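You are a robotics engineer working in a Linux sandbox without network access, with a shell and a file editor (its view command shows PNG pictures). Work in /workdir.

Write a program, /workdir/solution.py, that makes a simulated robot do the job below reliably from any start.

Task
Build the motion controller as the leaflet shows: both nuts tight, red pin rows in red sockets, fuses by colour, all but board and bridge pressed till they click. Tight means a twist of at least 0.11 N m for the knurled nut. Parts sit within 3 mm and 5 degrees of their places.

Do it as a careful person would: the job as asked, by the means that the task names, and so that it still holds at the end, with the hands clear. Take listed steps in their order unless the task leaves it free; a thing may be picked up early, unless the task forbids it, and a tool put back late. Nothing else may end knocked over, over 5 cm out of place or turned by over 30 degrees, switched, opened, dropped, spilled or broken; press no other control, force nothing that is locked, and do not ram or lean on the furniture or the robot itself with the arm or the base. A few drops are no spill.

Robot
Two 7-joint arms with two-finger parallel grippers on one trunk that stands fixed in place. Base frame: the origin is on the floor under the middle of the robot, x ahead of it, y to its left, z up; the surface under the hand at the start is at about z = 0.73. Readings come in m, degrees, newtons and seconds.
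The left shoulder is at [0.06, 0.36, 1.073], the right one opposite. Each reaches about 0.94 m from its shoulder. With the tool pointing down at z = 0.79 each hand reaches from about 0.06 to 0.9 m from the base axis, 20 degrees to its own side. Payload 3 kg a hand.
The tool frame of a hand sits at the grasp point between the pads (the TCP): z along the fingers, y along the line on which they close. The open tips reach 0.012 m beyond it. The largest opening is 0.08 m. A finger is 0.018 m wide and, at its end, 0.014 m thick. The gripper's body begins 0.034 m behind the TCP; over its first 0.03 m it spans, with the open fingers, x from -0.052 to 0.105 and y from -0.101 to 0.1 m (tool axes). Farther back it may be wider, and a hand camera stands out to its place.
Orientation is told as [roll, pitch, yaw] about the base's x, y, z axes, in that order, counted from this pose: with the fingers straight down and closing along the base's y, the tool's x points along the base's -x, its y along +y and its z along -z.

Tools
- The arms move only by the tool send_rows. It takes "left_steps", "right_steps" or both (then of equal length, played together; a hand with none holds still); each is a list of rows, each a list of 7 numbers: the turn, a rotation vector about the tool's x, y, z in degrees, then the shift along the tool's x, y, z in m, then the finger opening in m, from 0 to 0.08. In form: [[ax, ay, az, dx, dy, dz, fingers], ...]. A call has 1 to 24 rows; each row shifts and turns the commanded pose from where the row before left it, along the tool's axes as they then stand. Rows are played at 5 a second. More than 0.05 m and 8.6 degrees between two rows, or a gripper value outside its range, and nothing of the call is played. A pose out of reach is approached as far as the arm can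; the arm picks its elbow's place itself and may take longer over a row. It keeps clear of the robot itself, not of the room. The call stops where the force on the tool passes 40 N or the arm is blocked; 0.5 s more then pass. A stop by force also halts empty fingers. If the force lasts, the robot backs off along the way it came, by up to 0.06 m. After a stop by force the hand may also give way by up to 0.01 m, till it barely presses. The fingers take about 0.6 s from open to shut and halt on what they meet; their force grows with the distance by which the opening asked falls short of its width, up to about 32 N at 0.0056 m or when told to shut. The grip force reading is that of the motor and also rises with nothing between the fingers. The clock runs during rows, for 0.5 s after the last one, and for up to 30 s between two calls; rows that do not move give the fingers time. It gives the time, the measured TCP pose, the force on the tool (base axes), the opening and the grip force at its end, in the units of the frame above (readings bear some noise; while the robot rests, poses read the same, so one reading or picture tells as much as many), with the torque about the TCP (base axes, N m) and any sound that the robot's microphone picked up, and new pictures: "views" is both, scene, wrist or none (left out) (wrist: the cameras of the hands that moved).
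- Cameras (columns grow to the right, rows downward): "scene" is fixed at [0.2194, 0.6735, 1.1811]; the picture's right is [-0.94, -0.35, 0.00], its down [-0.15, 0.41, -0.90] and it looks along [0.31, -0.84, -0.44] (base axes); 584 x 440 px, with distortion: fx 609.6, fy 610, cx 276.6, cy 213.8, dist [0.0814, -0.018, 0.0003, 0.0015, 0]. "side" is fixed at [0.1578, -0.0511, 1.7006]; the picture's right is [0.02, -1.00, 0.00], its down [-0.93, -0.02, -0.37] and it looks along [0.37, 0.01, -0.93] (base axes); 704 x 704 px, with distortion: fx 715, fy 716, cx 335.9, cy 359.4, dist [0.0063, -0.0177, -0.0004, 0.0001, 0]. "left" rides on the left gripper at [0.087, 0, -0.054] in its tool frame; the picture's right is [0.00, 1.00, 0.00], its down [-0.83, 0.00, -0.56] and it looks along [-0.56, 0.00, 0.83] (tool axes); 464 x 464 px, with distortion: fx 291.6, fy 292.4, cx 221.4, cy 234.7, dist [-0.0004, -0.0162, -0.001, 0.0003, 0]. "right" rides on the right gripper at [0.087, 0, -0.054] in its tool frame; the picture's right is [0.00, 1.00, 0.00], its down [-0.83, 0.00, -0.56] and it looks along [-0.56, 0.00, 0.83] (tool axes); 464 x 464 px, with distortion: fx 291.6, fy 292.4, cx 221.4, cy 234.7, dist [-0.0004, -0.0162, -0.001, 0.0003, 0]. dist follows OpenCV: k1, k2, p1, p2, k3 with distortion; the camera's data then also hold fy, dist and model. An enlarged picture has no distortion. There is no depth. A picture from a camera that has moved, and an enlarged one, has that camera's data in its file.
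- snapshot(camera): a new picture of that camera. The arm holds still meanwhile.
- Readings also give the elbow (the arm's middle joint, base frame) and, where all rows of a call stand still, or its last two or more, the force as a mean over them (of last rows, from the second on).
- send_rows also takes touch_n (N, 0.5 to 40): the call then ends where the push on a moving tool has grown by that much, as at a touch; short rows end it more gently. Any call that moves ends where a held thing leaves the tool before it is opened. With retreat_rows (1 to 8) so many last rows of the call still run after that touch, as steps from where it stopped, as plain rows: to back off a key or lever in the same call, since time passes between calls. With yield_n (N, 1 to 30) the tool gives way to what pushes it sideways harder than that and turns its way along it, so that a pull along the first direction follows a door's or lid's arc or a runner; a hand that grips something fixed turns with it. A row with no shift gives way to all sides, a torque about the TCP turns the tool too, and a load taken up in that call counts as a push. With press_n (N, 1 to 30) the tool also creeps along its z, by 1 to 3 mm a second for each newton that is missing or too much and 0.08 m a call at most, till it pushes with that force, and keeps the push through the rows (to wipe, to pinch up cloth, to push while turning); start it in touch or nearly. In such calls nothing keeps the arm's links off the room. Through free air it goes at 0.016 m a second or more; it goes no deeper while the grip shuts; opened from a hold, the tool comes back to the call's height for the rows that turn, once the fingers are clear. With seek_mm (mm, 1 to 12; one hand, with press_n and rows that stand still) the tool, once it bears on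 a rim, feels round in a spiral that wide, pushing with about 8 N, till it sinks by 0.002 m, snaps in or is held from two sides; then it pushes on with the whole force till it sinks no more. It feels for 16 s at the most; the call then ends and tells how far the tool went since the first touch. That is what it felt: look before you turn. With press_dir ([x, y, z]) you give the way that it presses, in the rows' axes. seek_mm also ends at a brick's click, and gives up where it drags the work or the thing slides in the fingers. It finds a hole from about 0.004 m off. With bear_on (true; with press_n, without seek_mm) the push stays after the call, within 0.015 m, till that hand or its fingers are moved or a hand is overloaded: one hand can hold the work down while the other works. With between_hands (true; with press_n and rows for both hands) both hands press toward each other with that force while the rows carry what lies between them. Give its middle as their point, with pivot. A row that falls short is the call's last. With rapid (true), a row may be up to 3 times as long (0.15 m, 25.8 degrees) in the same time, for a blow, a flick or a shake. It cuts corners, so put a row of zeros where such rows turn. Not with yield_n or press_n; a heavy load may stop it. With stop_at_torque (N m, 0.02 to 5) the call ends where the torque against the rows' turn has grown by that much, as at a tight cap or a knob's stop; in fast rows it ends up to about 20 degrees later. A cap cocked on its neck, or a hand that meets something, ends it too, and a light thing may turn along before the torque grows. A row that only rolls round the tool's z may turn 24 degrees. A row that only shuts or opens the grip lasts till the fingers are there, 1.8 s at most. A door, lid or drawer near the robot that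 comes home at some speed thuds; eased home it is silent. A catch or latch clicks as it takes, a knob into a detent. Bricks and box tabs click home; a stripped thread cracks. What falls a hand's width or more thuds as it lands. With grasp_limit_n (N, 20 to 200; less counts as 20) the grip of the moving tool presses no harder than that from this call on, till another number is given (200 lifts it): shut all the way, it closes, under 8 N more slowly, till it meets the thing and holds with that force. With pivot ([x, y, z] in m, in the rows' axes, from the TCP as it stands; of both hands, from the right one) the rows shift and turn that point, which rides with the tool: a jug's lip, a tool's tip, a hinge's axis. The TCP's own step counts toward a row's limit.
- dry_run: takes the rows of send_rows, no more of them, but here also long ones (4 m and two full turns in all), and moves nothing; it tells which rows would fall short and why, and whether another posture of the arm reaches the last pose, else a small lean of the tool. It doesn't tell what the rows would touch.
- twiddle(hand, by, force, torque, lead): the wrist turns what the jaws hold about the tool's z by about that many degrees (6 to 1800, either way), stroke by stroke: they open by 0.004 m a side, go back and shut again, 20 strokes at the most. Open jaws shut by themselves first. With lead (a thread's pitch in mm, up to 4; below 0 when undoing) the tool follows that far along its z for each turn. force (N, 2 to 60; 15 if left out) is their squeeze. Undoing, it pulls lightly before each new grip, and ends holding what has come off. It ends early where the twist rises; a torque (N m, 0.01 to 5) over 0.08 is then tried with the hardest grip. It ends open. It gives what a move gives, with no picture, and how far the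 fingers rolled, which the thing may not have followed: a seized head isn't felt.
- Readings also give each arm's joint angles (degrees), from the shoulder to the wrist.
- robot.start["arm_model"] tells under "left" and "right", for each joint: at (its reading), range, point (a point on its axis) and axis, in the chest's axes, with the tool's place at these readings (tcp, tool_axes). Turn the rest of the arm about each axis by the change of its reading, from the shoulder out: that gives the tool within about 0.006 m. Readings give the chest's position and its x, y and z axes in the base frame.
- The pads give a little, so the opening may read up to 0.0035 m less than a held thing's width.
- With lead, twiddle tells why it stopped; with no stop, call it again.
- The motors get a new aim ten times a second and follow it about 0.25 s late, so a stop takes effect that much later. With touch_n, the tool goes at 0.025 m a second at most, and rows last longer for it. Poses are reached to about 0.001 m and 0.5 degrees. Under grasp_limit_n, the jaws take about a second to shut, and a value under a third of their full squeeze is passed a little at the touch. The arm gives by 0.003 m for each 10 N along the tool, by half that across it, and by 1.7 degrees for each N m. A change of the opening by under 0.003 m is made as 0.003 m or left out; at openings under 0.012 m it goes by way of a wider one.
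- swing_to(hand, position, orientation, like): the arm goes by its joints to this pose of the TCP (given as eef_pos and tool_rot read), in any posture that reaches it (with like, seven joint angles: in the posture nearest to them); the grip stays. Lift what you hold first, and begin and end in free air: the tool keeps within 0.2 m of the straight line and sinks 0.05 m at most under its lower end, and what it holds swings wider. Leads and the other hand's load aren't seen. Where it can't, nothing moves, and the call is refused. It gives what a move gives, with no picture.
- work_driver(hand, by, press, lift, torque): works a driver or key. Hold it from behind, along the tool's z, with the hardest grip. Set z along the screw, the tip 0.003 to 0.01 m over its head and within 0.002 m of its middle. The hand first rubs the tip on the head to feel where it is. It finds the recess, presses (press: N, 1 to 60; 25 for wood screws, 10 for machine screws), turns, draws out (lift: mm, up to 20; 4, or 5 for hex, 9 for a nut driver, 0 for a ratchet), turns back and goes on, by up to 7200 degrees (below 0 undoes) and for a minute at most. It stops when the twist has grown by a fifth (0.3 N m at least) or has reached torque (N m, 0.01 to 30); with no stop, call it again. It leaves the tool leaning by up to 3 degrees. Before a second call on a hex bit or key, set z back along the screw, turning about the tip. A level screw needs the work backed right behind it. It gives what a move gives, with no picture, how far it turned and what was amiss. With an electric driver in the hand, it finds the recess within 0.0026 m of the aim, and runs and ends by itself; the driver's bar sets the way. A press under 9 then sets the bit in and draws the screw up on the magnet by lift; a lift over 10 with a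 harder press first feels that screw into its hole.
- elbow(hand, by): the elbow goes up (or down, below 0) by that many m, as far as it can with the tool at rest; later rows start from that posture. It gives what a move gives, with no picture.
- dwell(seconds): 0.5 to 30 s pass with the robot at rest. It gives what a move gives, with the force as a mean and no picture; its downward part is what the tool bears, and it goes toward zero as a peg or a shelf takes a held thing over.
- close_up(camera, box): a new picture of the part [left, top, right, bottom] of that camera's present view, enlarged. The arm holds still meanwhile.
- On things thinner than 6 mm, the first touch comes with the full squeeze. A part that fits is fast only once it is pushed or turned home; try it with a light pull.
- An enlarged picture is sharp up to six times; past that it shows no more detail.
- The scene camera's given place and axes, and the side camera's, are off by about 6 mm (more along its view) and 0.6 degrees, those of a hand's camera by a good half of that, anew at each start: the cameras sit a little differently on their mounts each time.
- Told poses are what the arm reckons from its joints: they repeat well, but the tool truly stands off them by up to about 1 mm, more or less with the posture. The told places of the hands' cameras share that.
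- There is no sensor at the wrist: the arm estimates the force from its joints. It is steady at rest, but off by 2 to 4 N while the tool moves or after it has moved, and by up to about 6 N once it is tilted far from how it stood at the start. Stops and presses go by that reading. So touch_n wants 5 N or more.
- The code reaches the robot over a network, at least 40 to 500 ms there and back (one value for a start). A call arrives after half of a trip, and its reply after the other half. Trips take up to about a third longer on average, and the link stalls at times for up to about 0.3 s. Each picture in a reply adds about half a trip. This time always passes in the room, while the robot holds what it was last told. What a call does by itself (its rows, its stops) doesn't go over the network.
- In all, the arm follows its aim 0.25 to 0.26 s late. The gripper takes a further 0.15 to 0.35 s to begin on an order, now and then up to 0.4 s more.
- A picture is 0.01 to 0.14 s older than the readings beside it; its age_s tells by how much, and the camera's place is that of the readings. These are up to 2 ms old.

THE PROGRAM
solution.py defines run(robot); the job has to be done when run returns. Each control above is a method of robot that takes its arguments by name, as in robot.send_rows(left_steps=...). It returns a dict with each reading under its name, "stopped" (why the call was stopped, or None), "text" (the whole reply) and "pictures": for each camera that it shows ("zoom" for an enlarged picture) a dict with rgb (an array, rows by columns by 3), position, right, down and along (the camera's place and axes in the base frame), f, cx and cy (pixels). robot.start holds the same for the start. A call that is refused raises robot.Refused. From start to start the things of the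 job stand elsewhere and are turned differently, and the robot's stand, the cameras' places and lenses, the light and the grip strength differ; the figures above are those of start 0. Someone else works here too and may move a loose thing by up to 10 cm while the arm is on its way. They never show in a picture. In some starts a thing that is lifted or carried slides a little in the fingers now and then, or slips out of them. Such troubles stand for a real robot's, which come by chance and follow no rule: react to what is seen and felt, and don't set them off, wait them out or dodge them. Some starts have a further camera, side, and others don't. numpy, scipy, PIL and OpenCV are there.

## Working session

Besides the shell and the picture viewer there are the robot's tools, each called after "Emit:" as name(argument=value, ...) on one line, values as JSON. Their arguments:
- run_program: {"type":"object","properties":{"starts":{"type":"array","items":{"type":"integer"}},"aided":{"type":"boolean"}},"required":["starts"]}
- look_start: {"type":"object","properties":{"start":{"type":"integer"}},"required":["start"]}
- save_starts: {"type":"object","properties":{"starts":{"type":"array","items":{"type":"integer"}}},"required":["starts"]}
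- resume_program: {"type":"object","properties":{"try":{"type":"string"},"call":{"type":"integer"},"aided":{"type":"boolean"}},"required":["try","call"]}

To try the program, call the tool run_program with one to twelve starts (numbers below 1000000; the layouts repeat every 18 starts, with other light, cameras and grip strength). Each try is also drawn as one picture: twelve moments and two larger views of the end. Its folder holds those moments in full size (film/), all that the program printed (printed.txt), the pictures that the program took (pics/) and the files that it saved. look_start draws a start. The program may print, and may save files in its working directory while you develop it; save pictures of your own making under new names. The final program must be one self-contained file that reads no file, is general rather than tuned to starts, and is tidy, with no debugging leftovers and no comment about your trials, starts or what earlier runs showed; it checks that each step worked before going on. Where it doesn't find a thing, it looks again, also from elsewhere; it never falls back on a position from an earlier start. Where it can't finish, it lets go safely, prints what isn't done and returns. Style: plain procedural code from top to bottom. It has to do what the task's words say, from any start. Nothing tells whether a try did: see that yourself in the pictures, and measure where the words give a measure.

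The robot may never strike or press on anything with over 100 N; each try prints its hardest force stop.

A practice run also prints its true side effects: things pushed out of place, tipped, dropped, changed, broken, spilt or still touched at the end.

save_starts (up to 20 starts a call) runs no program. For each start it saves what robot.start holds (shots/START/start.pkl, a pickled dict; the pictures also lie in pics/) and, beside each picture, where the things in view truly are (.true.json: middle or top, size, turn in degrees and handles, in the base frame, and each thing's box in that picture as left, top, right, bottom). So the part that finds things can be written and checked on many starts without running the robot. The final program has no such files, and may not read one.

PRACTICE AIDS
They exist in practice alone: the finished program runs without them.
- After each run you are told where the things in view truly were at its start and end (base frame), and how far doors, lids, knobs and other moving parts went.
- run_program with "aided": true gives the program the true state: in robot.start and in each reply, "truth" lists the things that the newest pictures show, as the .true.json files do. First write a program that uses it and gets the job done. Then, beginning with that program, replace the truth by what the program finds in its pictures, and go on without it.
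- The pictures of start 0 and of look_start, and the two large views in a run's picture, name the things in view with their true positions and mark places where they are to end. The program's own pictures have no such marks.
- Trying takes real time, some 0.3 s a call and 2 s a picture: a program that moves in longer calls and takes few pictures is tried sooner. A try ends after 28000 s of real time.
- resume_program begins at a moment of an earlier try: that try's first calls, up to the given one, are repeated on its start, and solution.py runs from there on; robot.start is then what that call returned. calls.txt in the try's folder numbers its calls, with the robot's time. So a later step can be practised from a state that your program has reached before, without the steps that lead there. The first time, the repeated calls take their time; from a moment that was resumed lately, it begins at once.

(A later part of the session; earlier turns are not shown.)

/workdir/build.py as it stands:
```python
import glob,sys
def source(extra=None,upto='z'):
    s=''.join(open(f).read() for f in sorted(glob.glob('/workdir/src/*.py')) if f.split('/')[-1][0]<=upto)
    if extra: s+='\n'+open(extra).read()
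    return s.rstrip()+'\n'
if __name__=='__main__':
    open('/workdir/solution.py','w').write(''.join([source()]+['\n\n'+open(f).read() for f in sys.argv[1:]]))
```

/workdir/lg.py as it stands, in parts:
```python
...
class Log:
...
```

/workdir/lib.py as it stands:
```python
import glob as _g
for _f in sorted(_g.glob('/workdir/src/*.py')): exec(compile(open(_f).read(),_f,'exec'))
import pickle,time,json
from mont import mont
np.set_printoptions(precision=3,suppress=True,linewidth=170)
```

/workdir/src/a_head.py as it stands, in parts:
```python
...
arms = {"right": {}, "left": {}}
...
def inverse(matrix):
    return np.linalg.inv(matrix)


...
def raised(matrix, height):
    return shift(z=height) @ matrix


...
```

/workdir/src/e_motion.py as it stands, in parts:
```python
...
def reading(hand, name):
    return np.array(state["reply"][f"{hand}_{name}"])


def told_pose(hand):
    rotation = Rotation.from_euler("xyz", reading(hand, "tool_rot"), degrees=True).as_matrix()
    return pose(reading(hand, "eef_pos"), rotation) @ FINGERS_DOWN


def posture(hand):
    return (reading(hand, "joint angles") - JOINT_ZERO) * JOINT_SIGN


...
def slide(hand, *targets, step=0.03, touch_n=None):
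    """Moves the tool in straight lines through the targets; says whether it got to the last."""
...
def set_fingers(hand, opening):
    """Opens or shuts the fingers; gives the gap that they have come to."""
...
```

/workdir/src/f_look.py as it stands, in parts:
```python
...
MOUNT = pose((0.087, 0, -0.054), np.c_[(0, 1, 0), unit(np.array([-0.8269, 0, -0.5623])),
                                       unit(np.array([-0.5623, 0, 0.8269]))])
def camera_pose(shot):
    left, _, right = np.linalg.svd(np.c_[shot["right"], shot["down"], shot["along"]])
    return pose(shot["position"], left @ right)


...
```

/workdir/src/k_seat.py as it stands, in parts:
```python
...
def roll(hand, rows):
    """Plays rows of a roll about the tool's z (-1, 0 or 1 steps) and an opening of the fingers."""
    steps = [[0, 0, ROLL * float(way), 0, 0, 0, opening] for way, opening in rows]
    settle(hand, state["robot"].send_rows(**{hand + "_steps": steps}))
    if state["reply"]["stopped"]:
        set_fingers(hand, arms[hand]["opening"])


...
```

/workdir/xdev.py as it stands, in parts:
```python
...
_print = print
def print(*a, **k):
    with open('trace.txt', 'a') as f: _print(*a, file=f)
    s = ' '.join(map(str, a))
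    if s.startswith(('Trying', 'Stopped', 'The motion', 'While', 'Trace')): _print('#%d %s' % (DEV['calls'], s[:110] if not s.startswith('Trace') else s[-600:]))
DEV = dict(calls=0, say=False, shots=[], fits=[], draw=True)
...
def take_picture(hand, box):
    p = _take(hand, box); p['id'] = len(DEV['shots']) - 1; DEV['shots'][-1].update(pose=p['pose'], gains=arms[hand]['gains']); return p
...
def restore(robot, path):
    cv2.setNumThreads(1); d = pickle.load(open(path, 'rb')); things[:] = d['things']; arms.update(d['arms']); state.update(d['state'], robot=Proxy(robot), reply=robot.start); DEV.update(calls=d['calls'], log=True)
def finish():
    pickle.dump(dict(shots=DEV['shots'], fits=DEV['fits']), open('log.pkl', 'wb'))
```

Emit:
run_program(starts=[0,2,8,12])

```text
start 0: the program ran to its end; ended at 589 s after 497 calls; force stops 0; side effects: none; picture: runs/033_start0/film.png
truly, at the start (base frame, m): power supply middle [0.503, -0.131, 0.755], turned -90.0 degrees; control board middle [0.603, 0.095, 0.742], turned -70.0 degrees; fan bridge middle [0.383, -0.11, 0.736], turned 91.0 degrees; stepper driver middle [0.442, 0.121, 0.737], turned -56.0 degrees; stepper driver middle [0.569, 0.26, 0.737], turned -10.0 degrees; stepper driver middle [0.469, 0.238, 0.737], turned -176.0 degrees; stepper driver middle [0.38, 0.204, 0.737], turned -178.0 degrees; stepper driver middle [0.423, 0.058, 0.737], turned 23.0 degrees; stepper driver middle [0.385, 0.156, 0.737], turned 66.0 degrees; radio module middle [0.392, -0.346, 0.738], turned 6.0 degrees; ten amp fuse middle [0.579, -0.39, 0.733], turned -101.0 degrees; fifteen amp fuse middle [0.621, -0.211, 0.733], turned 50.0 degrees; twenty amp fuse middle [0.665, -0.327, 0.745], turned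 -89.0 degrees; terminal block middle [0.488, -0.268, 0.736], turned 58.0 degrees; terminal block middle [0.671, -0.121, 0.736], turned 108.0 degrees; terminal block middle [0.61, -0.091, 0.736], turned -112.0 degrees
truly, at the end (base frame, m): power supply middle [0.503, -0.111, 0.755], turned -89.0 degrees; control board middle [0.506, -0.111, 0.782], turned -89.0 degrees; fan bridge middle [0.383, -0.11, 0.736], turned 91.0 degrees; stepper driver middle [0.442, 0.121, 0.737], turned -56.0 degrees; stepper driver middle [0.569, 0.26, 0.737], turned -10.0 degrees; stepper driver middle [0.469, 0.238, 0.737], turned -176.0 degrees; stepper driver middle [0.38, 0.204, 0.737], turned -178.0 degrees; stepper driver middle [0.423, 0.058, 0.737], turned 23.0 degrees; stepper driver middle [0.385, 0.156, 0.737], turned 66.0 degrees; radio module middle [0.392, -0.346, 0.738], turned 6.0 degrees; ten amp fuse middle [0.579, -0.39, 0.733], turned -101.0 degrees; fifteen amp fuse middle [0.621, -0.211, 0.733], turned 50.0 degrees; twenty amp fuse middle [0.665, -0.327, 0.745], turned -89.0 degrees; terminal block middle [0.488, -0.268, 0.736], turned 58.0 degrees; terminal block middle [0.671, -0.121, 0.736], turned 108.0 degrees; terminal block middle [0.61, -0.091, 0.736], turned -112.0 degrees
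#163 Trying again: the nut has left its stud.
#228 Trying again: the nut can't be found.
#296 Trying again: the nut can't be found.
#364 Trying again: the nut can't be found.
#428 Trying again: the nut can't be found.
#496 Stopped: the nut can't be found.

start 2: the program ran to its end; ended at 1559 s after 860 calls; force stops 0; side effects: none; picture: runs/033_start2/film.png
truly, at the start (base frame, m): power supply middle [0.521, -0.086, 0.755], turned -179.0 degrees; control board middle [0.588, 0.11, 0.742], turned 80.0 degrees; fan bridge middle [0.366, -0.169, 0.736], turned -92.0 degrees; stepper driver middle [0.382, 0.178, 0.737], turned -35.0 degrees; stepper driver middle [0.377, 0.083, 0.737], turned -102.0 degrees; stepper driver middle [0.459, 0.125, 0.737], turned 115.0 degrees; stepper driver middle [0.427, 0.052, 0.737], turned 175.0 degrees; stepper driver middle [0.342, -0.031, 0.737], turned -41.0 degrees; stepper driver middle [0.37, 0.238, 0.737], turned -39.0 degrees; radio module middle [0.511, -0.483, 0.738], turned -34.0 degrees; ten amp fuse middle [0.552, -0.457, 0.733], turned 136.0 degrees; fifteen amp fuse middle [0.549, -0.3, 0.733], turned -86.0 degrees; twenty amp fuse middle [0.655, -0.322, 0.733], turned -11.0 degrees; terminal block middle [0.649, -0.237, 0.736], turned 92.0 degrees; terminal block middle [0.448, -0.471, 0.736], turned -34.0 degrees; terminal block middle [0.466, -0.368, 0.736], turned -9.0 degrees
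truly, at the end (base frame, m): power supply middle [0.521, -0.086, 0.755], turned -179.0 degrees; control board middle [0.521, -0.089, 0.782], turned -179.0 degrees; fan bridge middle [0.521, -0.119, 0.819], turned -179.0 degrees; stepper driver middle [0.51, -0.12, 0.787], turned -179.0 degrees; stepper driver middle [0.462, -0.121, 0.787], turned -179.0 degrees; stepper driver middle [0.486, -0.12, 0.787], turned -179.0 degrees; stepper driver middle [0.558, -0.119, 0.787], turned -179.0 degrees; stepper driver middle [0.534, -0.12, 0.787], turned -179.0 degrees; stepper driver middle [0.582, -0.119, 0.787], turned -179.0 degrees; radio module middle [0.477, -0.052, 0.784], turned -179.0 degrees; ten amp fuse middle [0.572, -0.084, 0.785], turned 0.0 degrees; fifteen amp fuse middle [0.548, -0.084, 0.785], turned 1.0 degrees; twenty amp fuse middle [0.491, -0.085, 0.785], turned 1.0 degrees; terminal block middle [0.523, -0.05, 0.785], turned -179.0 degrees; terminal block middle [0.55, -0.049, 0.785], turned -179.0 degrees; terminal block middle [0.577, -0.049, 0.785], turned -179.0 degrees
#857 The motion controller is built.

start 8: the program ran to its end; ended at 1687 s after 1174 calls; force stops 0; side effects: none; picture: runs/033_start8/film.png
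truly, at the start (base frame, m): power supply middle [0.549, -0.115, 0.755], turned -87.0 degrees; control board middle [0.62, 0.145, 0.742], turned -63.0 degrees; fan bridge middle [0.439, -0.143, 0.736], turned -89.0 degrees; stepper driver middle [0.505, 0.058, 0.737], turned 102.0 degrees; stepper driver middle [0.456, 0.035, 0.737], turned -132.0 degrees; stepper driver middle [0.398, 0.02, 0.737], turned 96.0 degrees; stepper driver middle [0.68, -0.048, 0.737], turned 164.0 degrees; stepper driver middle [0.702, -0.001, 0.737], turned -144.0 degrees; stepper driver middle [0.441, -0.288, 0.737], turned 93.0 degrees; radio module middle [0.509, -0.326, 0.738], turned 99.0 degrees; ten amp fuse middle [0.607, -0.444, 0.733], turned -12.0 degrees; fifteen amp fuse middle [0.682, -0.21, 0.733], turned 177.0 degrees; twenty amp fuse middle [0.702, -0.355, 0.733], turned -60.0 degrees; terminal block middle [0.691, -0.287, 0.736], turned -176.0 degrees; terminal block middle [0.621, -0.493, 0.736], turned 12.0 degrees; terminal block middle [0.656, -0.134, 0.736], turned 76.0 degrees
truly, at the end (base frame, m): power supply middle [0.547, -0.121, 0.755], turned -87.0 degrees; control board middle [0.55, -0.121, 0.782], turned -87.0 degrees; fan bridge middle [0.58, -0.118, 0.819], turned -87.0 degrees; stepper driver middle [0.58, -0.107, 0.787], turned -87.0 degrees; stepper driver middle [0.579, -0.083, 0.787], turned -87.0 degrees; stepper driver middle [0.581, -0.131, 0.787], turned -87.0 degrees; stepper driver middle [0.583, -0.155, 0.787], turned -87.0 degrees; stepper driver middle [0.577, -0.059, 0.787], turned -87.0 degrees; stepper driver middle [0.584, -0.179, 0.787], turned -87.0 degrees; radio module middle [0.516, -0.166, 0.783], turned -87.0 degrees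; ten amp fuse middle [0.543, -0.071, 0.785], turned 93.0 degrees; fifteen amp fuse middle [0.544, -0.095, 0.785], turned 93.0 degrees; twenty amp fuse middle [0.548, -0.151, 0.785], turned 93.0 degrees; terminal block middle [0.511, -0.121, 0.785], turned -87.0 degrees; terminal block middle [0.508, -0.067, 0.785], turned -87.0 degrees; terminal block middle [0.509, -0.094, 0.785], turned -87.0 degrees
#860 Trying again: the fan is not home in its seat.
#927 Trying again: the fan is not home in its seat.
#976 Trying again: the fan is not home in its seat.
#1041 Trying again: the fan can't be found.
#1088 Trying again: the fan is not home in its seat.
#1171 Stopped: the fan can't be found.

start 12: the program ran to its end; ended at 1773 s after 1188 calls; force stops 0; side effects: none; picture: runs/033_start12/film.png
truly, at the start (base frame, m): power supply middle [0.459, -0.14, 0.755], turned -87.0 degrees; control board middle [0.486, 0.093, 0.742], turned -79.0 degrees; fan bridge middle [0.322, -0.148, 0.736], turned -88.0 degrees; stepper driver middle [0.346, 0.258, 0.737], turned -159.0 degrees; stepper driver middle [0.338, 0.164, 0.737], turned -81.0 degrees; stepper driver middle [0.259, -0.197, 0.737], turned -154.0 degrees; stepper driver middle [0.273, 0.175, 0.737], turned -178.0 degrees; stepper driver middle [0.373, 0.017, 0.737], turned -60.0 degrees; stepper driver middle [0.362, 0.08, 0.737], turned -166.0 degrees; radio module middle [0.274, -0.481, 0.738], turned -33.0 degrees; ten amp fuse middle [0.465, -0.468, 0.733], turned 13.0 degrees; fifteen amp fuse middle [0.514, -0.31, 0.745], turned -95.0 degrees; twenty amp fuse middle [0.557, -0.272, 0.733], turned 28.0 degrees; terminal block middle [0.563, -0.168, 0.736], turned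 153.0 degrees; terminal block middle [0.341, -0.373, 0.736], turned 50.0 degrees; terminal block middle [0.578, -0.411, 0.736], turned 135.0 degrees
truly, at the end (base frame, m): power supply middle [0.456, -0.144, 0.755], turned -88.0 degrees; control board middle [0.459, -0.144, 0.782], turned -88.0 degrees; fan bridge middle [0.489, -0.142, 0.819], turned 92.0 degrees; stepper driver middle [0.492, -0.179, 0.787], turned -88.0 degrees; stepper driver middle [0.49, -0.131, 0.787], turned -87.0 degrees; stepper driver middle [0.491, -0.155, 0.787], turned -87.0 degrees; stepper driver middle [0.493, -0.203, 0.787], turned -87.0 degrees; stepper driver middle [0.488, -0.083, 0.787], turned -87.0 degrees; stepper driver middle [0.489, -0.107, 0.787], turned -88.0 degrees; radio module middle [0.424, -0.189, 0.783], turned -88.0 degrees; ten amp fuse middle [0.453, -0.094, 0.785], turned 93.0 degrees; fifteen amp fuse middle [0.454, -0.118, 0.785], turned 92.0 degrees; twenty amp fuse middle [0.456, -0.174, 0.785], turned 92.0 degrees; terminal block middle [0.42, -0.143, 0.785], turned -88.0 degrees; terminal block middle [0.419, -0.116, 0.785], turned -88.0 degrees; terminal block middle [0.418, -0.09, 0.785], turned -88.0 degrees
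#499 Trying again: the blue fuse does not go into its seat.
#528 Trying again: the fingers missed the blue fuse.
#552 Trying again: the fingers missed the blue fuse.
#726 Trying again: the yellow fuse does not go into its seat.
#755 Trying again: the fingers missed the yellow fuse.
#1009 Trying again: the radio is not seen in the hand.
#1185 The motion controller is built.
```

View /workdir/runs/033_start2/film.png

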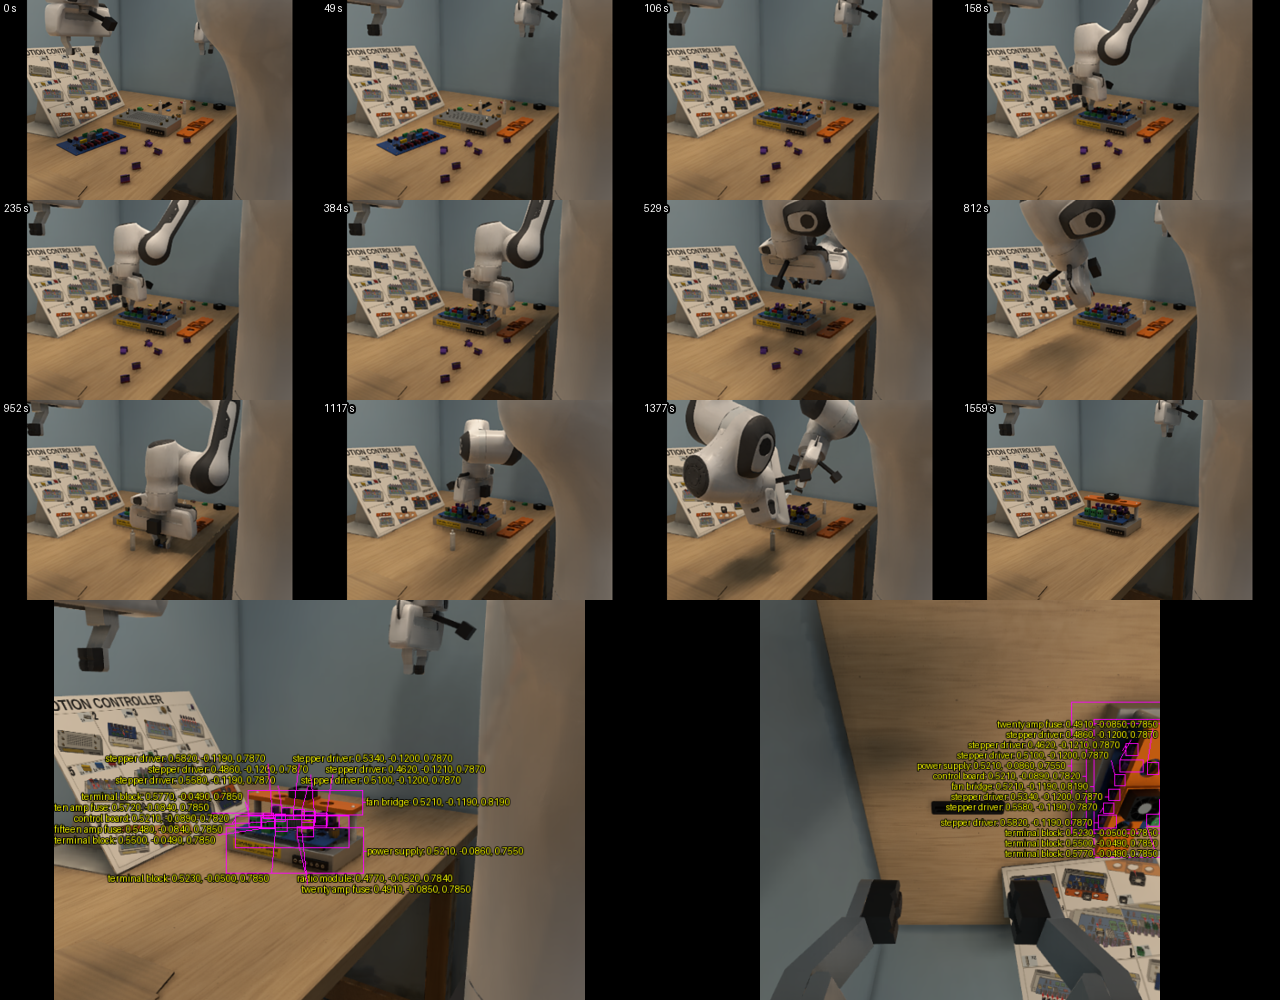

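```bash
cd /workdir && sed -n '/CHECKPOINT 1 /,/#175/p' runs/033_start0/trace.txt | cut -c1-200 | head -60
```

```text
CHECKPOINT 1 call 63 time 96.1
#63 t=96 cpu=42 pick nut at [0.4937, -0.3068, 0.73] up 1.00 right cost 0.1 w 17.8
  #66 measure_loose right [-0.6  0.2 -0.  -0.1  0.  -2.2] 0.89
  #68 measure_loose right [ 0.   0.  -0.  -0.1  0.   2.1] 0.18
#69 t=103 cpu=42 find_again nut at [0.4931, -0.3066, 0.73] up 1.00
#78 t=109 cpu=43 measure_anew nut at [0.4931, -0.3066, 0.73] up 1.00
  #82 measure_anew right [ 0.5 -0.5 -1.   1.2 -5.5  0.9] 0.30
  #82 measure_anew right [ -1.1   6.7   2.8  51.7 -37.   81.1] 0.81
  #82 measure_anew right [ -4.6   5.7  11.1 -18.  128.3 -75.3] 0.39
  #82 measure_anew right [  3.5  -4.1   1.  -37.1 -14.5  38.7] 0.33
  #82 measure_anew right [ -0.   -5.3  12.3 -95.3  95.1  57.3] 0.34
#82 t=115 cpu=44 pick nut at [0.4189, -0.3065, 0.7311] up 1.00 right cost 1.0 w 17.8
  #85 measure_loose right [ 0.2 -0.1 -0.2 -0.1 -0.1  0.9] 0.88
  #87 measure_loose right [ 0.1  0.1 -0.1 -0.2 -0.2 -0.7] 0.87
  #89 closed gap 16.9 grip 31.9
  #91 measure_held right [-0.   0.2 -0.8 -0.5 -0.2 -0. ] 0.87
#91 t=127 cpu=45 enter 1 nut right
  #93 measure_held right [-0.1  0.1 -0.1  0.2  0.1 -0. ] 0.92
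  #94 measure_controller right [-0.1  0.5  0.8  0.  -0.1  0.1] 0.80
  #96 measure_held right [-0.1  0.1 -0.1  0.  -0.  -0. ] 0.86
  #98 measure_controller right [-0.2 -0.2  0.2 -0.   0.1 -0. ] 0.78
  #100 send_rows STOPPED: stopped in row 10 (right hand): the force on the tool changed by as much as was asked
  #100 height 4.3 off [-0.  -0.3] F [-0.2  0.6  1.1] gap 16.7
  #100 height 4.3 off [-0.  -0.3] F [-0.2  0.6  1.1] gap 16.7
#101 t=137 cpu=46 tighten 
  #111 measure_controller right [-0.1  0.5 -0.1 -0.  -0.  -0.4] 0.74
  #112 height_seen right [-0.2 -0.4  2.2  0.  -0.  -0. ] 0.75
  #112 height_seen right [-0.2 -0.4  2.2  0.  -0.  -0. ] 0.76
  #112 height_seen right [-0.2 -0.4  2.2  0.  -0.  -0. ] 0.75
  #112 height_seen right [-0.1 -0.2  4.6  0.  -0.   0. ] 0.14
  height seen 2.21
  #119 measure_controller right [ 0.5  0.3  0.   0.  -0.  -0. ] 0.78
  #120 height_seen right [-0.1 -0.1  0.5  0.  -0.   0. ] 0.72
  #120 height_seen right [-0.1 -0.1  0.5  0.  -0.   0. ] 0.72
  #120 height_seen right [-0.  -0.1  4.2  0.  -0.   0. ] 0.13
  #120 height_seen right [-0.  -0.1  4.8 -0.  -0.   0. ] 0.14
  height seen 0.5
  #122 {'fingers rolled': '30.0', 'strokes': '1'}
  #123 tight False
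  #128 measure_controller right [-0.1  0.  -0.2  0.  -0.  -0.2] 0.79
  #129 height_seen right [-0.  -0.1  0.4 -0.  -0.  -0. ] 0.80
  #129 height_seen right [-0.  -0.1  0.4 -0.  -0.  -0. ] 0.81
  #129 height_seen right [-0.1 -0.2  3.4 -0.  -0.   0. ] 0.15
  #129 height_seen right [-0.1 -0.1  4.5 -0.  -0.   0. ] 0.15
  height seen 0.43
  #131 twiddle STOPPED: the twist at the wrist rose to the torque asked for
  #131 {'fingers rolled': '18.0', 'strokes': '2'}
  #132 tight True
CHECKPOINT 2 call 133 time 246.6
#133 t=247 cpu=48 pick nut at [0.5533, -0.2984, 0.73] up 1.00 right cost 0.0 w 17.8
  #135 measure_loose right [ 0.   0.6 -0.  -0.1  0.1 -3.7] 0.89
  #137 measure_loose right [-0.2 -0.2  0.4 -0.2  0.1 -2.1] 0.90
  #139 closed gap 16.7 grip 31.6
  #141 measure_held right [-0.  -0.1  0.3 -0.3  0.3  0.1] 0.94
#141 t=256 cpu=48 enter 2 nut right
  #143 measure_held right [-0.  -0.1  0.1  0.1 -0.1  0.1] 0.91
  #144 measure_controller right [-0.1 -0.3 -0.2 -0.   0.2  0.1] 0.77
  #146 measure_held right [-0.  -0.   0.   0.1  0.   0.1] 0.94
  #148 measure_controller right [-0. -0. -0. -0.  0. -0.] 0.71
  #150 send_rows STOPPED: stopped in row 10 (right hand): the force on the tool changed by as much as was asked
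```

```bash
cd /workdir && sed -n '/#150 send_rows/,/#230/p' runs/033_start0/trace.txt | cut -c1-200 | head -30; export OMP_NUM_THREADS=1; grep -n "close_up" runs/033_start0/calls.txt | sed -n '58,72p' | cut -c1-120
```

```text
  #150 send_rows STOPPED: stopped in row 10 (right hand): the force on the tool changed by as much as was asked
  #150 height 5.2 off [-0.3 -0.3] F [ 0.3 -1.3 -4.7] gap 16.7
  #150 height 5.2 off [-0.3 -0.3] F [ 0.3 -1.3 -4.7] gap 16.7
#151 t=265 cpu=49 tighten 
  #159 measure_controller right [-6.2 -0.5 -1.2 -0.   0.1  1.7] 0.34
  #160 height_seen right [ 0.   0.  -0.4 -0.   0.   0. ] 0.06
  #160 height_seen right [-0.  -0.1  0.7  0.  -0.  -0. ] 0.07
  #160 height_seen right [ 0.   0.1  4.5 -0.   0.   0. ] 0.07
  #160 height_seen right [ 0.1  0.1  4.7 -0.   0.   0. ] 0.07
  height seen None
#163 TROUBLE in tighten: the nut has left its stud
Trying again: the nut has left its stud.
CHECKPOINT r163 call 163 time 300.7
#163 t=301 cpu=50 find_again nut at [0.5035, -0.2114, 0.7724] up 1.00
#173 t=308 cpu=50 measure_anew nut at [0.5035, -0.2114, 0.7724] up 1.00
  #177 measure_anew right [15.5 -6.  -1.3 -0.2  1.5 -0. ] 0.02
  #177 measure_anew right [ -0.1   0.  -42.4   0.1   0.   90.5] 0.00
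  #177 measure_anew right [  5.8   1.  -37.1 -37.5 -52.2  81.9] 0.00
  #177 measure_anew right [  6.2  -3.1 -33.7 -93.1 -30.7  69.7] 0.00
  #177 measure_anew right [  -0.     0.   -28.4  127.9 -126.7   -0.1] 0.00
#228 TROUBLE in find_again: the nut can't be found
Trying again: the nut can't be found.
CHECKPOINT r228 call 228 time 351.3
#228 t=351 cpu=56 find_again nut at [0.5035, -0.2114, 0.7724] up 1.00
#237 t=361 cpu=57 measure_anew nut at [0.5035, -0.2114, 0.7724] up 1.00
  #241 measure_anew right [-3.6  0.6  9.2  0.7  2.4  0.1] 0.06
  #241 measure_anew right [   1.8   10.5   20.3  -38.5 -113.4  119.2] 0.12
  #241 measure_anew right [ -3.6   6.7  10.8  43.7  16.4 -44.4] 0.12
  #241 measure_anew right [-9.9  4.5 13.5 32.  56.8 -2.5] 0.10
  #241 measure_anew right [ -6.4  -0.9  19.8 -92.7  16.7 -32.2] 0.08
129:129 229.8 s close_up
135:135 249.5 s close_up
137:137 251.0 s close_up
141:141 255.9 s close_up
143:143 257.6 s close_up
144:144 258.0 s close_up
146:146 259.3 s close_up
147:147 259.6 s close_up
148:148 259.9 s close_up
159:159 297.0 s close_up
160:160 297.4 s close_up
167:167 305.8 s close_up
168:168 306.0 s close_up
169:169 306.2 s close_up
171:171 308.2 s close_up
```

```bash
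cd /workdir && sed -n '/CHECKPOINT 19 /,/#935/p' runs/033_start8/trace.txt | cut -c1-200 | head -70; echo; sed -n '/CHECKPOINT 19 /,$p' runs/033_start2/trace.txt | cut -c1-200 | head -30
```

```text
CHECKPOINT 19 call 788 time 1252.1
#788 t=1252 cpu=142 pick fan at [0.3995, -0.3442, 0.73] up 1.00 right cost 1.9 w 40.0
  #791 measure_loose right [-0.7  0.3 -0.4 -0.   0.1 -0.1] 0.70
  #793 measure_loose right [-0.2  0.3 -0.3  0.2 -0.4  0.1] 0.40
#794 t=1261 cpu=142 find_again fan at [0.3989, -0.3438, 0.7296] up 1.00
#806 t=1274 cpu=144 measure_anew fan at [0.3989, -0.3438, 0.7296] up 1.00
  #810 measure_anew right [-0.8 -0.7  0.9 -0.8 -2.9 -0.5] 0.50
  #810 measure_anew right [-0.8 -0.7  0.9 -0.7 -2.9 -0.5] 0.49
  #810 measure_anew right [-13.2  -8.5  23.2  -0.1  92.1   0.5] 0.26
  #810 measure_anew right [  -1.1   -0.7   21.    -0.4 -179.9   -1.8] 0.62
#810 t=1281 cpu=149 pick fan at [0.3984, -0.344, 0.7509] up -1.00 left cost 1.8 w 40.0
  #814 measure_loose left [   0.6    0.3    0.3    0.2    2.3 -179.4] 0.97
  #816 measure_loose left [-0.  -0.3  0.3  0.  -0.1 -0. ] 0.76
  #818 closed gap 38.9 grip 36.3
  #820 measure_held left [-0.   0.5 -0.  -0.4 -0.1 -0. ] 0.94
#820 t=1302 cpu=150 pass_over left
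  #823 measure_held left [-0.  -0.2  0.4 -1.2  0.   0. ] 0.73
  #826 pass_over right [ 0.2 -0.7 -0.7  1.1 -0.1  0.4] 0.63
  #828 pass_over right [ 0.   0.  -0.1  0.1 -0.1  0. ] 0.60
  #830 closed gap 39.1 grip 35.8
  #835 measure_held right [-0.4 -0.2  0.1 -0.1  0.4 -0.1] 0.73
#835 t=1323 cpu=150 enter 19 fan right
  #837 measure_held right [-0.1  0.1  0.   0.1  0.1 -0. ] 0.72
  #838 measure_controller right [-0.8  0.   0.1 -0.1 -0.1  0.1] 0.77
  #840 measure_held right [-0.1  0.   0.  -0.   0.   0. ] 0.69
  #842 measure_controller right [ 0.3 -0.1  0.1 -0.1 -0.1 -0. ] 0.72
  #844 send_rows STOPPED: stopped in row 6 (right hand): the force on the tool changed by as much as was asked
  #844 height 1.5 off [ 0.2 -0.3] F [-2.6 -0.6  0.1] gap 39.1
  #845 height 1.4 off [ 0.3 -0.2] F [-2.2 -2.7  8.2] gap 39.1
  #846 height 1.3 off [ 0.3 -0.2] F [-2.2 -2.3 14.3] gap 39.1
  #847 height 1.3 off [ 0.3 -0.2] F [-2.  -2.1 19.2] gap 39.1
  #849 measure_held right [-0.1  0.   0.2  0.   0.1  0. ] 0.65
#851 t=1344 cpu=152 press_on_top fan
  #854 send_rows STOPPED: stopped in row 5 (right hand): the force on the tool changed by as much as was asked
Trying again: the fan is not home in its seat.
CHECKPOINT r860 call 860 time 1358.9
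#860 t=1359 cpu=152 find_again fan at [0.5796, -0.1182, 0.8185] up 1.00
#870 t=1367 cpu=153 measure_anew fan at [0.5796, -0.1182, 0.8185] up 1.00
  #874 measure_anew right [ 1.1 -1.   1.8 -0.3 -0.4 -0.4] 0.50
  #874 measure_anew right [ -0.4   0.3 -88.5   0.3   0.1  86.3] 0.00
  #874 measure_anew right [ -1.   -9.7 -68.5 -66.3  71.1  66.8] 0.00
  #874 measure_anew right [  -0.3    0.2  -68.5  123.  -131.3   -0.5] 0.00
#874 t=1373 cpu=154 pick fan at [0.5787, -0.1194, 0.8203] up 1.00 right cost 0.7 w 40.0
  #877 measure_loose right [-0.1  0.4 -0.   0.8 -0.4 90.1] 0.66
  #879 measure_loose right [-0.5 -0.3 -0.7 -0.3  0.1 -0.1] 0.41
#880 t=1380 cpu=154 find_again fan at [0.5791, -0.1192, 0.8203] up 1.00
#889 t=1387 cpu=155 measure_anew fan at [0.5791, -0.1192, 0.8203] up 1.00
  #893 measure_anew right [ 0.1 -0.5 -0.  -0.9 -0.  -0.1] 0.48
  #893 measure_anew right [ -0.6  -0.5 -90.3   0.    0.5  86.6] 0.00
  #893 measure_anew right [ -1.1 -10.4 -70.2 -66.8  71.4  66.8] 0.00
  #893 measure_anew right [  -0.5   -0.4  -70.3  123.1 -130.7   -0. ] 0.00
#893 t=1392 cpu=156 pick fan at [0.5785, -0.1193, 0.8202] up 1.00 right cost 0.8 w 40.0
  #896 measure_loose right [-0.1  0.2 -0.6  0.3  0.2  0.1] 0.68
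  #898 measure_loose right [ 0.1  0.2 -0.1  0.3  0.1  0.1] 0.66
  #900 closed gap 39.1 grip 36.0
  #902 measure_held right [ 0.1  0.  -0.2  0.1  0.1  0. ] 0.70
#902 t=1402 cpu=157 enter 19 fan right
  #904 measure_held right [-0.  0. -0. -0.  0.  0.] 0.73
  #905 measure_controller right [-0.3 -0.3 -0.4  0.2  0.1 -0.1] 0.82
  #907 measure_held right [-0.  -0.1  0.1  0.  -0.  -0. ] 0.71
  #909 measure_controller right [ 0.1  0.2  0.4  0.1  0.1 -0.1] 0.76
  #911 send_rows STOPPED: stopped in row 6 (right hand): the force on the tool changed by as much as was asked
  #911 height 1.4 off [0.4 0.4] F [0.2 0.1 0.6] gap 39.1
  #912 height 1.4 off [0.2 0.4] F [-0.2 -1.   5.9] gap 39.1
  #913 height 1.4 off [-0.1  0.4] F [-2.5 -1.2 13.9] gap 39.1
  #914 height 1.4 off [-0.   0.5] F [-1.7 -2.  19. ] gap 39.1
  #916 measure_held right [-0.  -0.1  0.1 -0.5  0.1 -0. ] 0.59
#918 t=1423 cpu=159 press_on_top fan
  #921 send_rows STOPPED: stopped in row 5 (right hand): the force on the tool changed by as much as was asked
Trying again: the fan is not home in its seat.

CHECKPOINT 19 call 833 time 1516.9
#833 t=1517 cpu=140 pick fan at [0.3764, -0.4506, 0.73] up 1.00 right cost 2.5 w 40.0
  #836 measure_loose right [-0.   0.9  0.2 -0.   0.1  0.2] 0.77
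  #838 measure_loose right [-0.1  0.1  0.3  0.2 -1.4  0.1] 0.46
  #840 closed gap 39.0 grip 39.3
  #842 measure_held right [ 0.6 -0.2 -0.8 -0.4 -2.4 -0. ] 0.54
#842 t=1530 cpu=141 enter 19 fan right
  #845 measure_held right [-0.2 -0.   0.1  0.1  0.2  0.1] 0.51
  #846 measure_controller right [-3.4 -0.1  1.3  0.   0.   0.1] 0.81
  #848 measure_held right [-0.3  0.   0.2 -0.1  0.2 -0.3] 0.53
  #850 measure_controller right [ 0.4 -0.3 -0.1 -0.1 -0.   0.1] 0.72
  #852 send_rows STOPPED: stopped in row 5 (right hand): the force on the tool changed by as much as was asked
  #852 height 2.3 off [0.5 0.2] F [ 1.5  0.2 -0.2] gap 39.0
  #853 height 2.0 off [0.5 0.7] F [ 1.3 -0.7  7.7] gap 39.0
  #854 height 1.4 off [0.3 0.3] F [ 0.8 -1.1 13.6] gap 39.0
  #855 {'heard': 'snap'}
RSS ['VmHWM:\t  205640 kB\n'] []
CHECKPOINT 20 call 857 time 1555.2
The motion controller is built.
```

```bash
cd /workdir && export OMP_NUM_THREADS=1; python3 lg.py 033_start8 791 793 810 814 -849 -874 && cp v/a.jpg v/b.jpg && python3 lg.py 033_start0 148 -159 -160 -167 -168 -169
```

```text
(no output)
```

View /workdir/v/b.jpg

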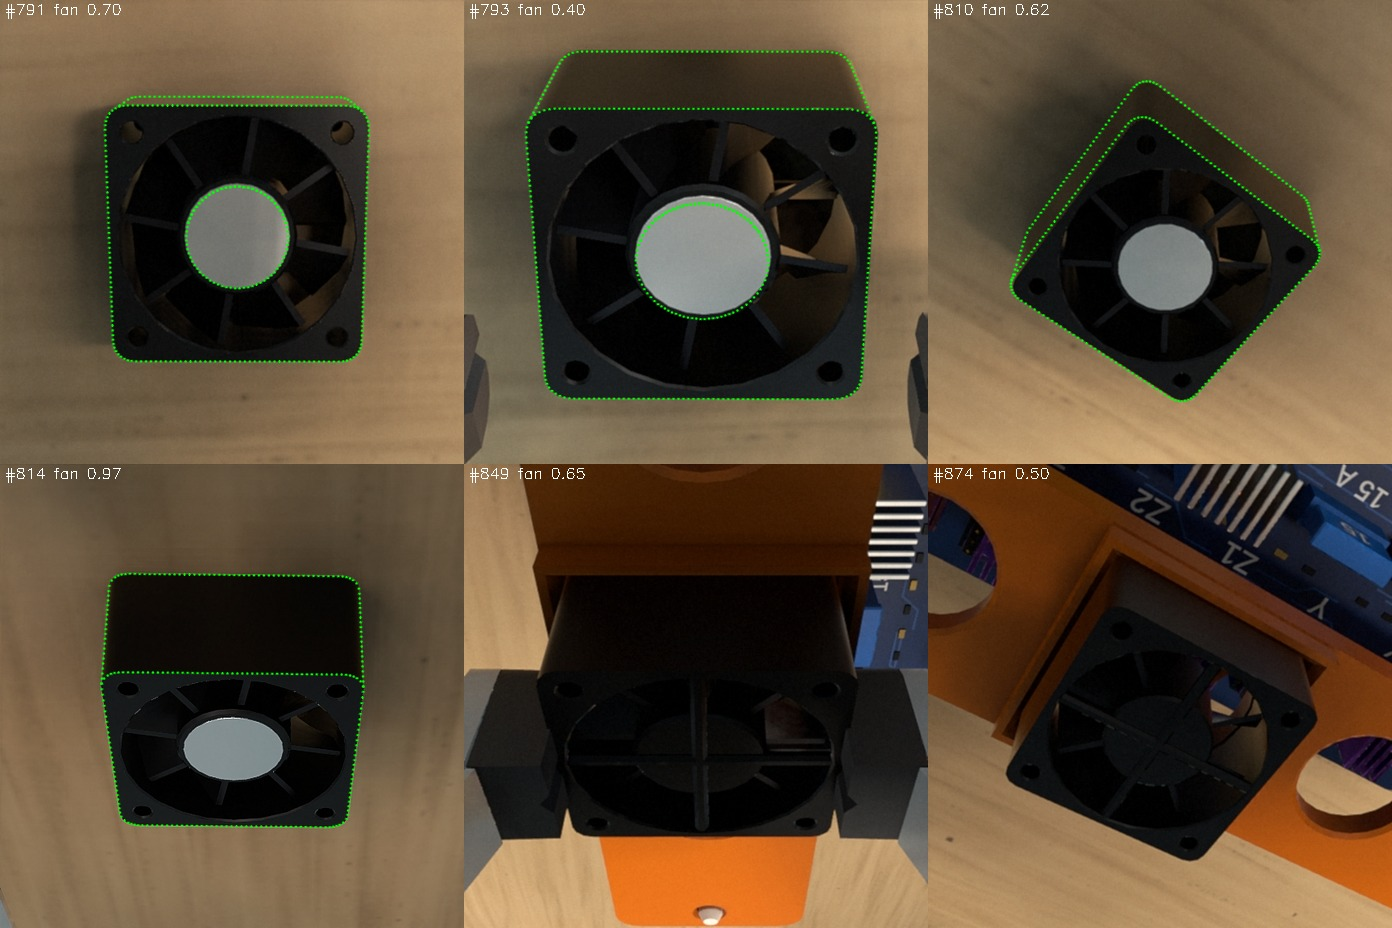

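View /workdir/v/a.jpg

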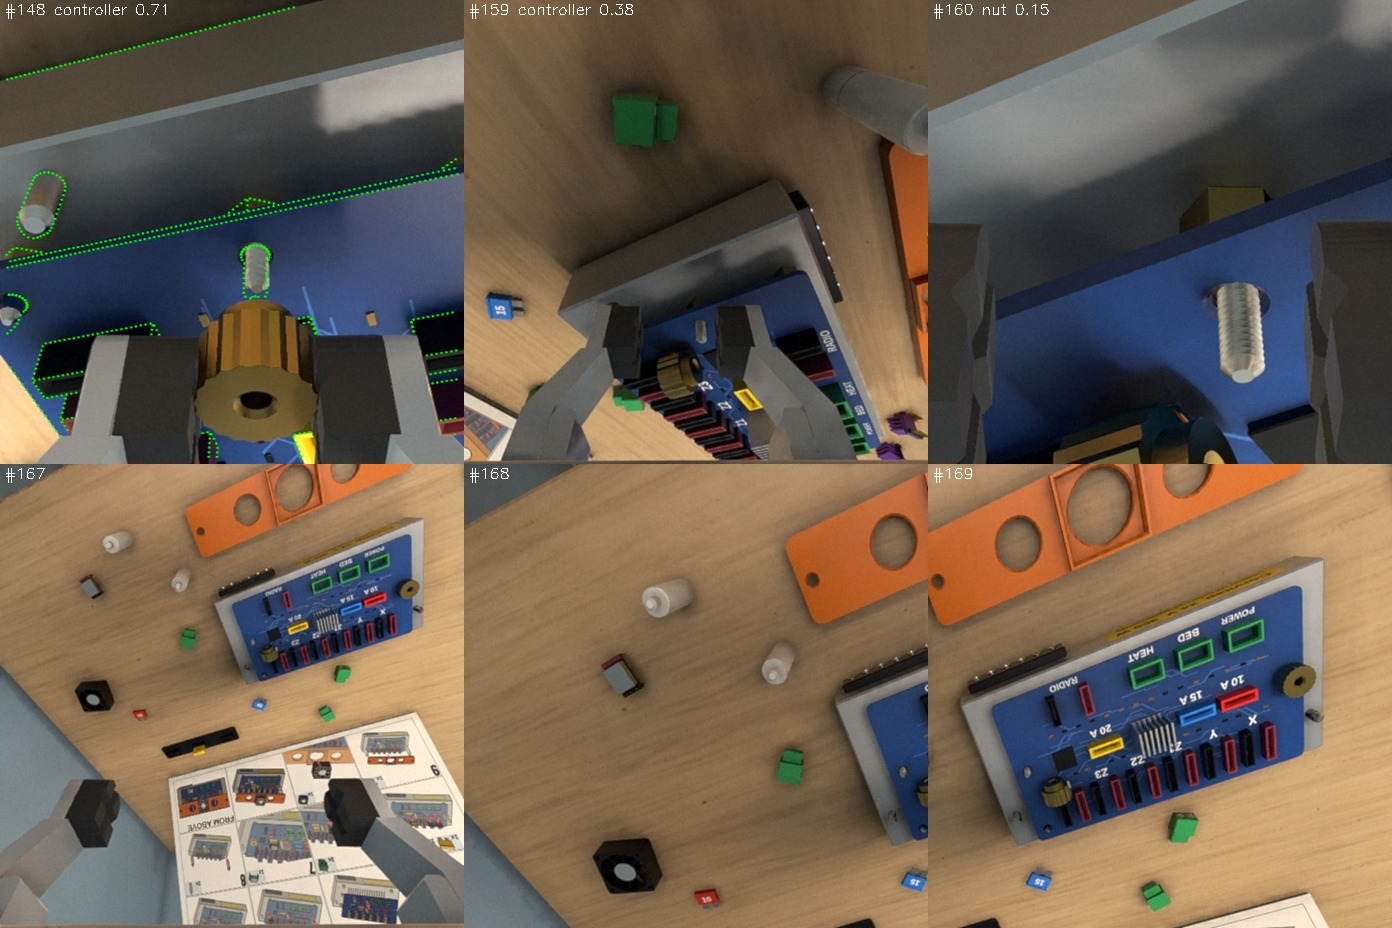

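```bash
cd /workdir && ls runs/033_start0/film runs/033_start0; sed -n '144,163p' runs/033_start0/calls.txt; export OMP_NUM_THREADS=1; python3 - <<'EOF'
from lg import *
L=Log('033_start0')
for f in L.fits:
    if f['kind']=='controller' and f['out'][1]>0.6 : print(f['call'], f['out'][0][:3,3].round(4), round(f['out'][1],2))
for z in L.shots:
    if 140<z['call']<165: print(z['call'], (camera_pose(z)@inverse(MOUNT))[:3,3].round(4))
EOF
```

```text
runs/033_start0:
calls.txt
cp_-1.pkl
cp_-2.pkl
cp_0.pkl
cp_1.pkl
cp_2.pkl
cp_r163.pkl
cp_r228.pkl
cp_r296.pkl
cp_r364.pkl
cp_r428.pkl
cp_stop.pkl
film
film.png
log.pkl
pics
printed.txt
solution.py
trace.txt

runs/033_start0/film:
00_0s.png
01_21s.png
02_72s.png
03_96s.png
04_122s.png
05_161s.png
06_197s.png
07_258s.png
08_325s.png
09_402s.png
10_496s.png
11_589s.png
144 258.0 s close_up
145 259.2 s send_rows
146 259.3 s close_up
147 259.6 s close_up
148 259.9 s close_up
149 261.1 s send_rows
150 263.6 s send_rows
151 264.9 s send_rows
152 267.1 s send_rows
153 268.3 s send_rows
154 273.9 s send_rows
155 279.8 s send_rows
156 285.6 s send_rows
157 291.1 s send_rows
158 296.9 s send_rows
159 297.0 s close_up
160 297.4 s close_up
161 298.5 s send_rows
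162 299.5 s send_rows
163 300.7 s send_rows
37 [ 0.507 -0.131  0.763] 0.95
37 [ 0.507 -0.131  0.763] 0.95
37 [ 0.507 -0.131  0.763] 0.95
37 [ 0.507 -0.131  0.763] 0.95
37 [ 0.507 -0.131  0.763] 0.95
39 [ 0.507 -0.131  0.763] 0.96
39 [ 0.507 -0.131  0.763] 0.96
39 [ 0.507 -0.131  0.763] 0.96
39 [ 0.507 -0.131  0.763] 0.96
39 [ 0.507 -0.131  0.763] 0.96
57 [ 0.507 -0.131  0.762] 0.98
57 [ 0.507 -0.131  0.762] 0.98
94 [ 0.508 -0.131  0.763] 0.86
94 [ 0.508 -0.131  0.763] 0.86
98 [ 0.508 -0.13   0.763] 0.84
111 [ 0.508 -0.13   0.763] 0.8
111 [ 0.508 -0.13   0.763] 0.8
119 [ 0.508 -0.131  0.763] 0.85
119 [ 0.508 -0.131  0.763] 0.85
128 [ 0.508 -0.131  0.763] 0.86
128 [ 0.508 -0.131  0.763] 0.86
144 [ 0.508 -0.131  0.763] 0.77
144 [ 0.508 -0.131  0.763] 0.77
148 [ 0.508 -0.131  0.763] 0.71
141 [ 0.553 -0.297  0.832]
143 [ 0.504 -0.21   0.831]
144 [ 0.504 -0.21   0.831]
146 [ 0.503 -0.211  0.807]
147 [ 0.503 -0.211  0.807]
148 [ 0.503 -0.211  0.807]
159 [ 0.505 -0.212  0.795]
160 [ 0.504 -0.211  0.795]
```

```bash
cd /workdir && cat > e9.py <<'EOF'
def run(robot):
    restore(robot, '/workdir/runs/033_start0/cp_r163.pkl')
    hand = 'right'; arm = arms[hand]; arm['at'] = told_pose(hand) @ arm['bias']; arm['opening'] = 0.0258
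    def snap(tag):
        take_picture(hand, (120, 200, 330, 410)); _print(tag, DEV['calls'], arm['at'][:3, 3].round(4), reading(hand, 'force'), reading(hand, 'finger_gap'), posture(hand)[6])
    snap('start')
    opening = arm['opening']; half = 4
    back = [(-1, opening)] * half
    for k in range(3):
        for name, rows in (('back', back), ('shut', [(0, opening), (0, 0)]), ('fwd', [(1, 0)] * 8), ('open', [(0, 0), (0, opening)] + back)):
            roll(hand, rows); snap(name)
    finish()
EOF
python3 build.py xdev.py e9.py
```

```text
(no output)
```

Emit:
resume_program(try="033_start0", call=153)

```text
start 0: the program ran to its end; ended at 293 s after 25 calls; force stops 0; side effects: none; picture: runs/034_start0/film.png
truly, at the start (base frame, m): power supply middle [0.503, -0.131, 0.755], turned -90.0 degrees; control board middle [0.603, 0.095, 0.742], turned -70.0 degrees; fan bridge middle [0.383, -0.11, 0.736], turned 91.0 degrees; stepper driver middle [0.442, 0.121, 0.737], turned -56.0 degrees; stepper driver middle [0.569, 0.26, 0.737], turned -10.0 degrees; stepper driver middle [0.469, 0.238, 0.737], turned -176.0 degrees; stepper driver middle [0.38, 0.204, 0.737], turned -178.0 degrees; stepper driver middle [0.423, 0.058, 0.737], turned 23.0 degrees; stepper driver middle [0.385, 0.156, 0.737], turned 66.0 degrees; radio module middle [0.392, -0.346, 0.738], turned 6.0 degrees; ten amp fuse middle [0.579, -0.39, 0.733], turned -101.0 degrees; fifteen amp fuse middle [0.621, -0.211, 0.733], turned 50.0 degrees; twenty amp fuse middle [0.665, -0.327, 0.745], turned -89.0 degrees; terminal block middle [0.488, -0.268, 0.736], turned 58.0 degrees; terminal block middle [0.671, -0.121, 0.736], turned 108.0 degrees; terminal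 block middle [0.61, -0.091, 0.736], turned -112.0 degrees
truly, at the end (base frame, m): power supply middle [0.503, -0.111, 0.755], turned -89.0 degrees; control board middle [0.506, -0.11, 0.782], turned -89.0 degrees; fan bridge middle [0.383, -0.11, 0.736], turned 91.0 degrees; stepper driver middle [0.442, 0.121, 0.737], turned -56.0 degrees; stepper driver middle [0.569, 0.26, 0.737], turned -10.0 degrees; stepper driver middle [0.469, 0.238, 0.737], turned -176.0 degrees; stepper driver middle [0.38, 0.204, 0.737], turned -178.0 degrees; stepper driver middle [0.423, 0.058, 0.737], turned 23.0 degrees; stepper driver middle [0.385, 0.156, 0.737], turned 66.0 degrees; radio module middle [0.392, -0.346, 0.738], turned 6.0 degrees; ten amp fuse middle [0.579, -0.39, 0.733], turned -101.0 degrees; fifteen amp fuse middle [0.621, -0.211, 0.733], turned 50.0 degrees; twenty amp fuse middle [0.665, -0.327, 0.745], turned -89.0 degrees; terminal block middle [0.488, -0.268, 0.736], turned 58.0 degrees; terminal block middle [0.671, -0.121, 0.736], turned 108.0 degrees; terminal block middle [0.61, -0.091, 0.736], turned -112.0 degrees
start 164 [ 0.5  -0.21  0.8 ] [ 0.2 -2.3  0.5] 0.026 0.10000000000000142
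back 166 [ 0.5  -0.21  0.8 ] [ 0.9 -2.1  0.3] 0.0257 -81.8
shut 168 [ 0.5  -0.21  0.8 ] [ 1.2 -1.7 -0.4] 0.0 -81.5
fwd 170 [ 0.5  -0.21  0.8 ] [-0.2  0.9 -1.4] 0.0 82.1
open 172 [ 0.5  -0.21  0.79] [ 0.7 -0.7 -1.4] 0.026 -0.29999999999999716
back 174 [ 0.5  -0.21  0.8 ] [-0.9 -0.4 -0.2] 0.026 -81.4
shut 176 [ 0.5  -0.21  0.8 ] [-0.9 -0.1 -0.1] 0.0 -81.1
fwd 178 [ 0.5  -0.21  0.8 ] [ 0.3 -0.3 -0.3] 0.0 81.6
open 180 [ 0.5  -0.21  0.79] [ 0.6 -0.7 -1.4] 0.026 0.0
back 182 [ 0.5  -0.21  0.8 ] [ 0.5 -1.1 -1.4] 0.026 -81.4
shut 184 [ 0.5  -0.21  0.8 ] [ 0.7 -1.1 -1.1] 0.0 -81.4
fwd 186 [ 0.5  -0.21  0.8 ] [ 0.6 -0.4 -0.4] 0.0 81.6
open 188 [ 0.5  -0.21  0.79] [ 1.4 -1.6 -0.8] 0.026 -0.29999999999999716
```

```bash
cd /workdir && cat > e9.py <<'EOF'
def run(robot):
    restore(robot, '/workdir/runs/033_start0/cp_r163.pkl')
    hand = 'right'; arm = arms[hand]; arm['at'] = told_pose(hand) @ arm['bias']; arm['opening'] = 0
    def snap(tag):
        take_picture(hand, (100, 160, 360, 420)); _print(tag, DEV['calls'], (arm['at'][:3, 3] * 1000).round(1), reading(hand, 'force'), reading(hand, 'finger_gap'), posture(hand)[6])
    snap('start')
    set_fingers(hand, 0.0258); snap('open')
    robot.dwell(seconds=1); snap('wait')
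    slide(hand, raised(arm['at'], 0.03)); snap('up')
    finish()
EOF
python3 build.py xdev.py e9.py
```

```text
(no output)
```

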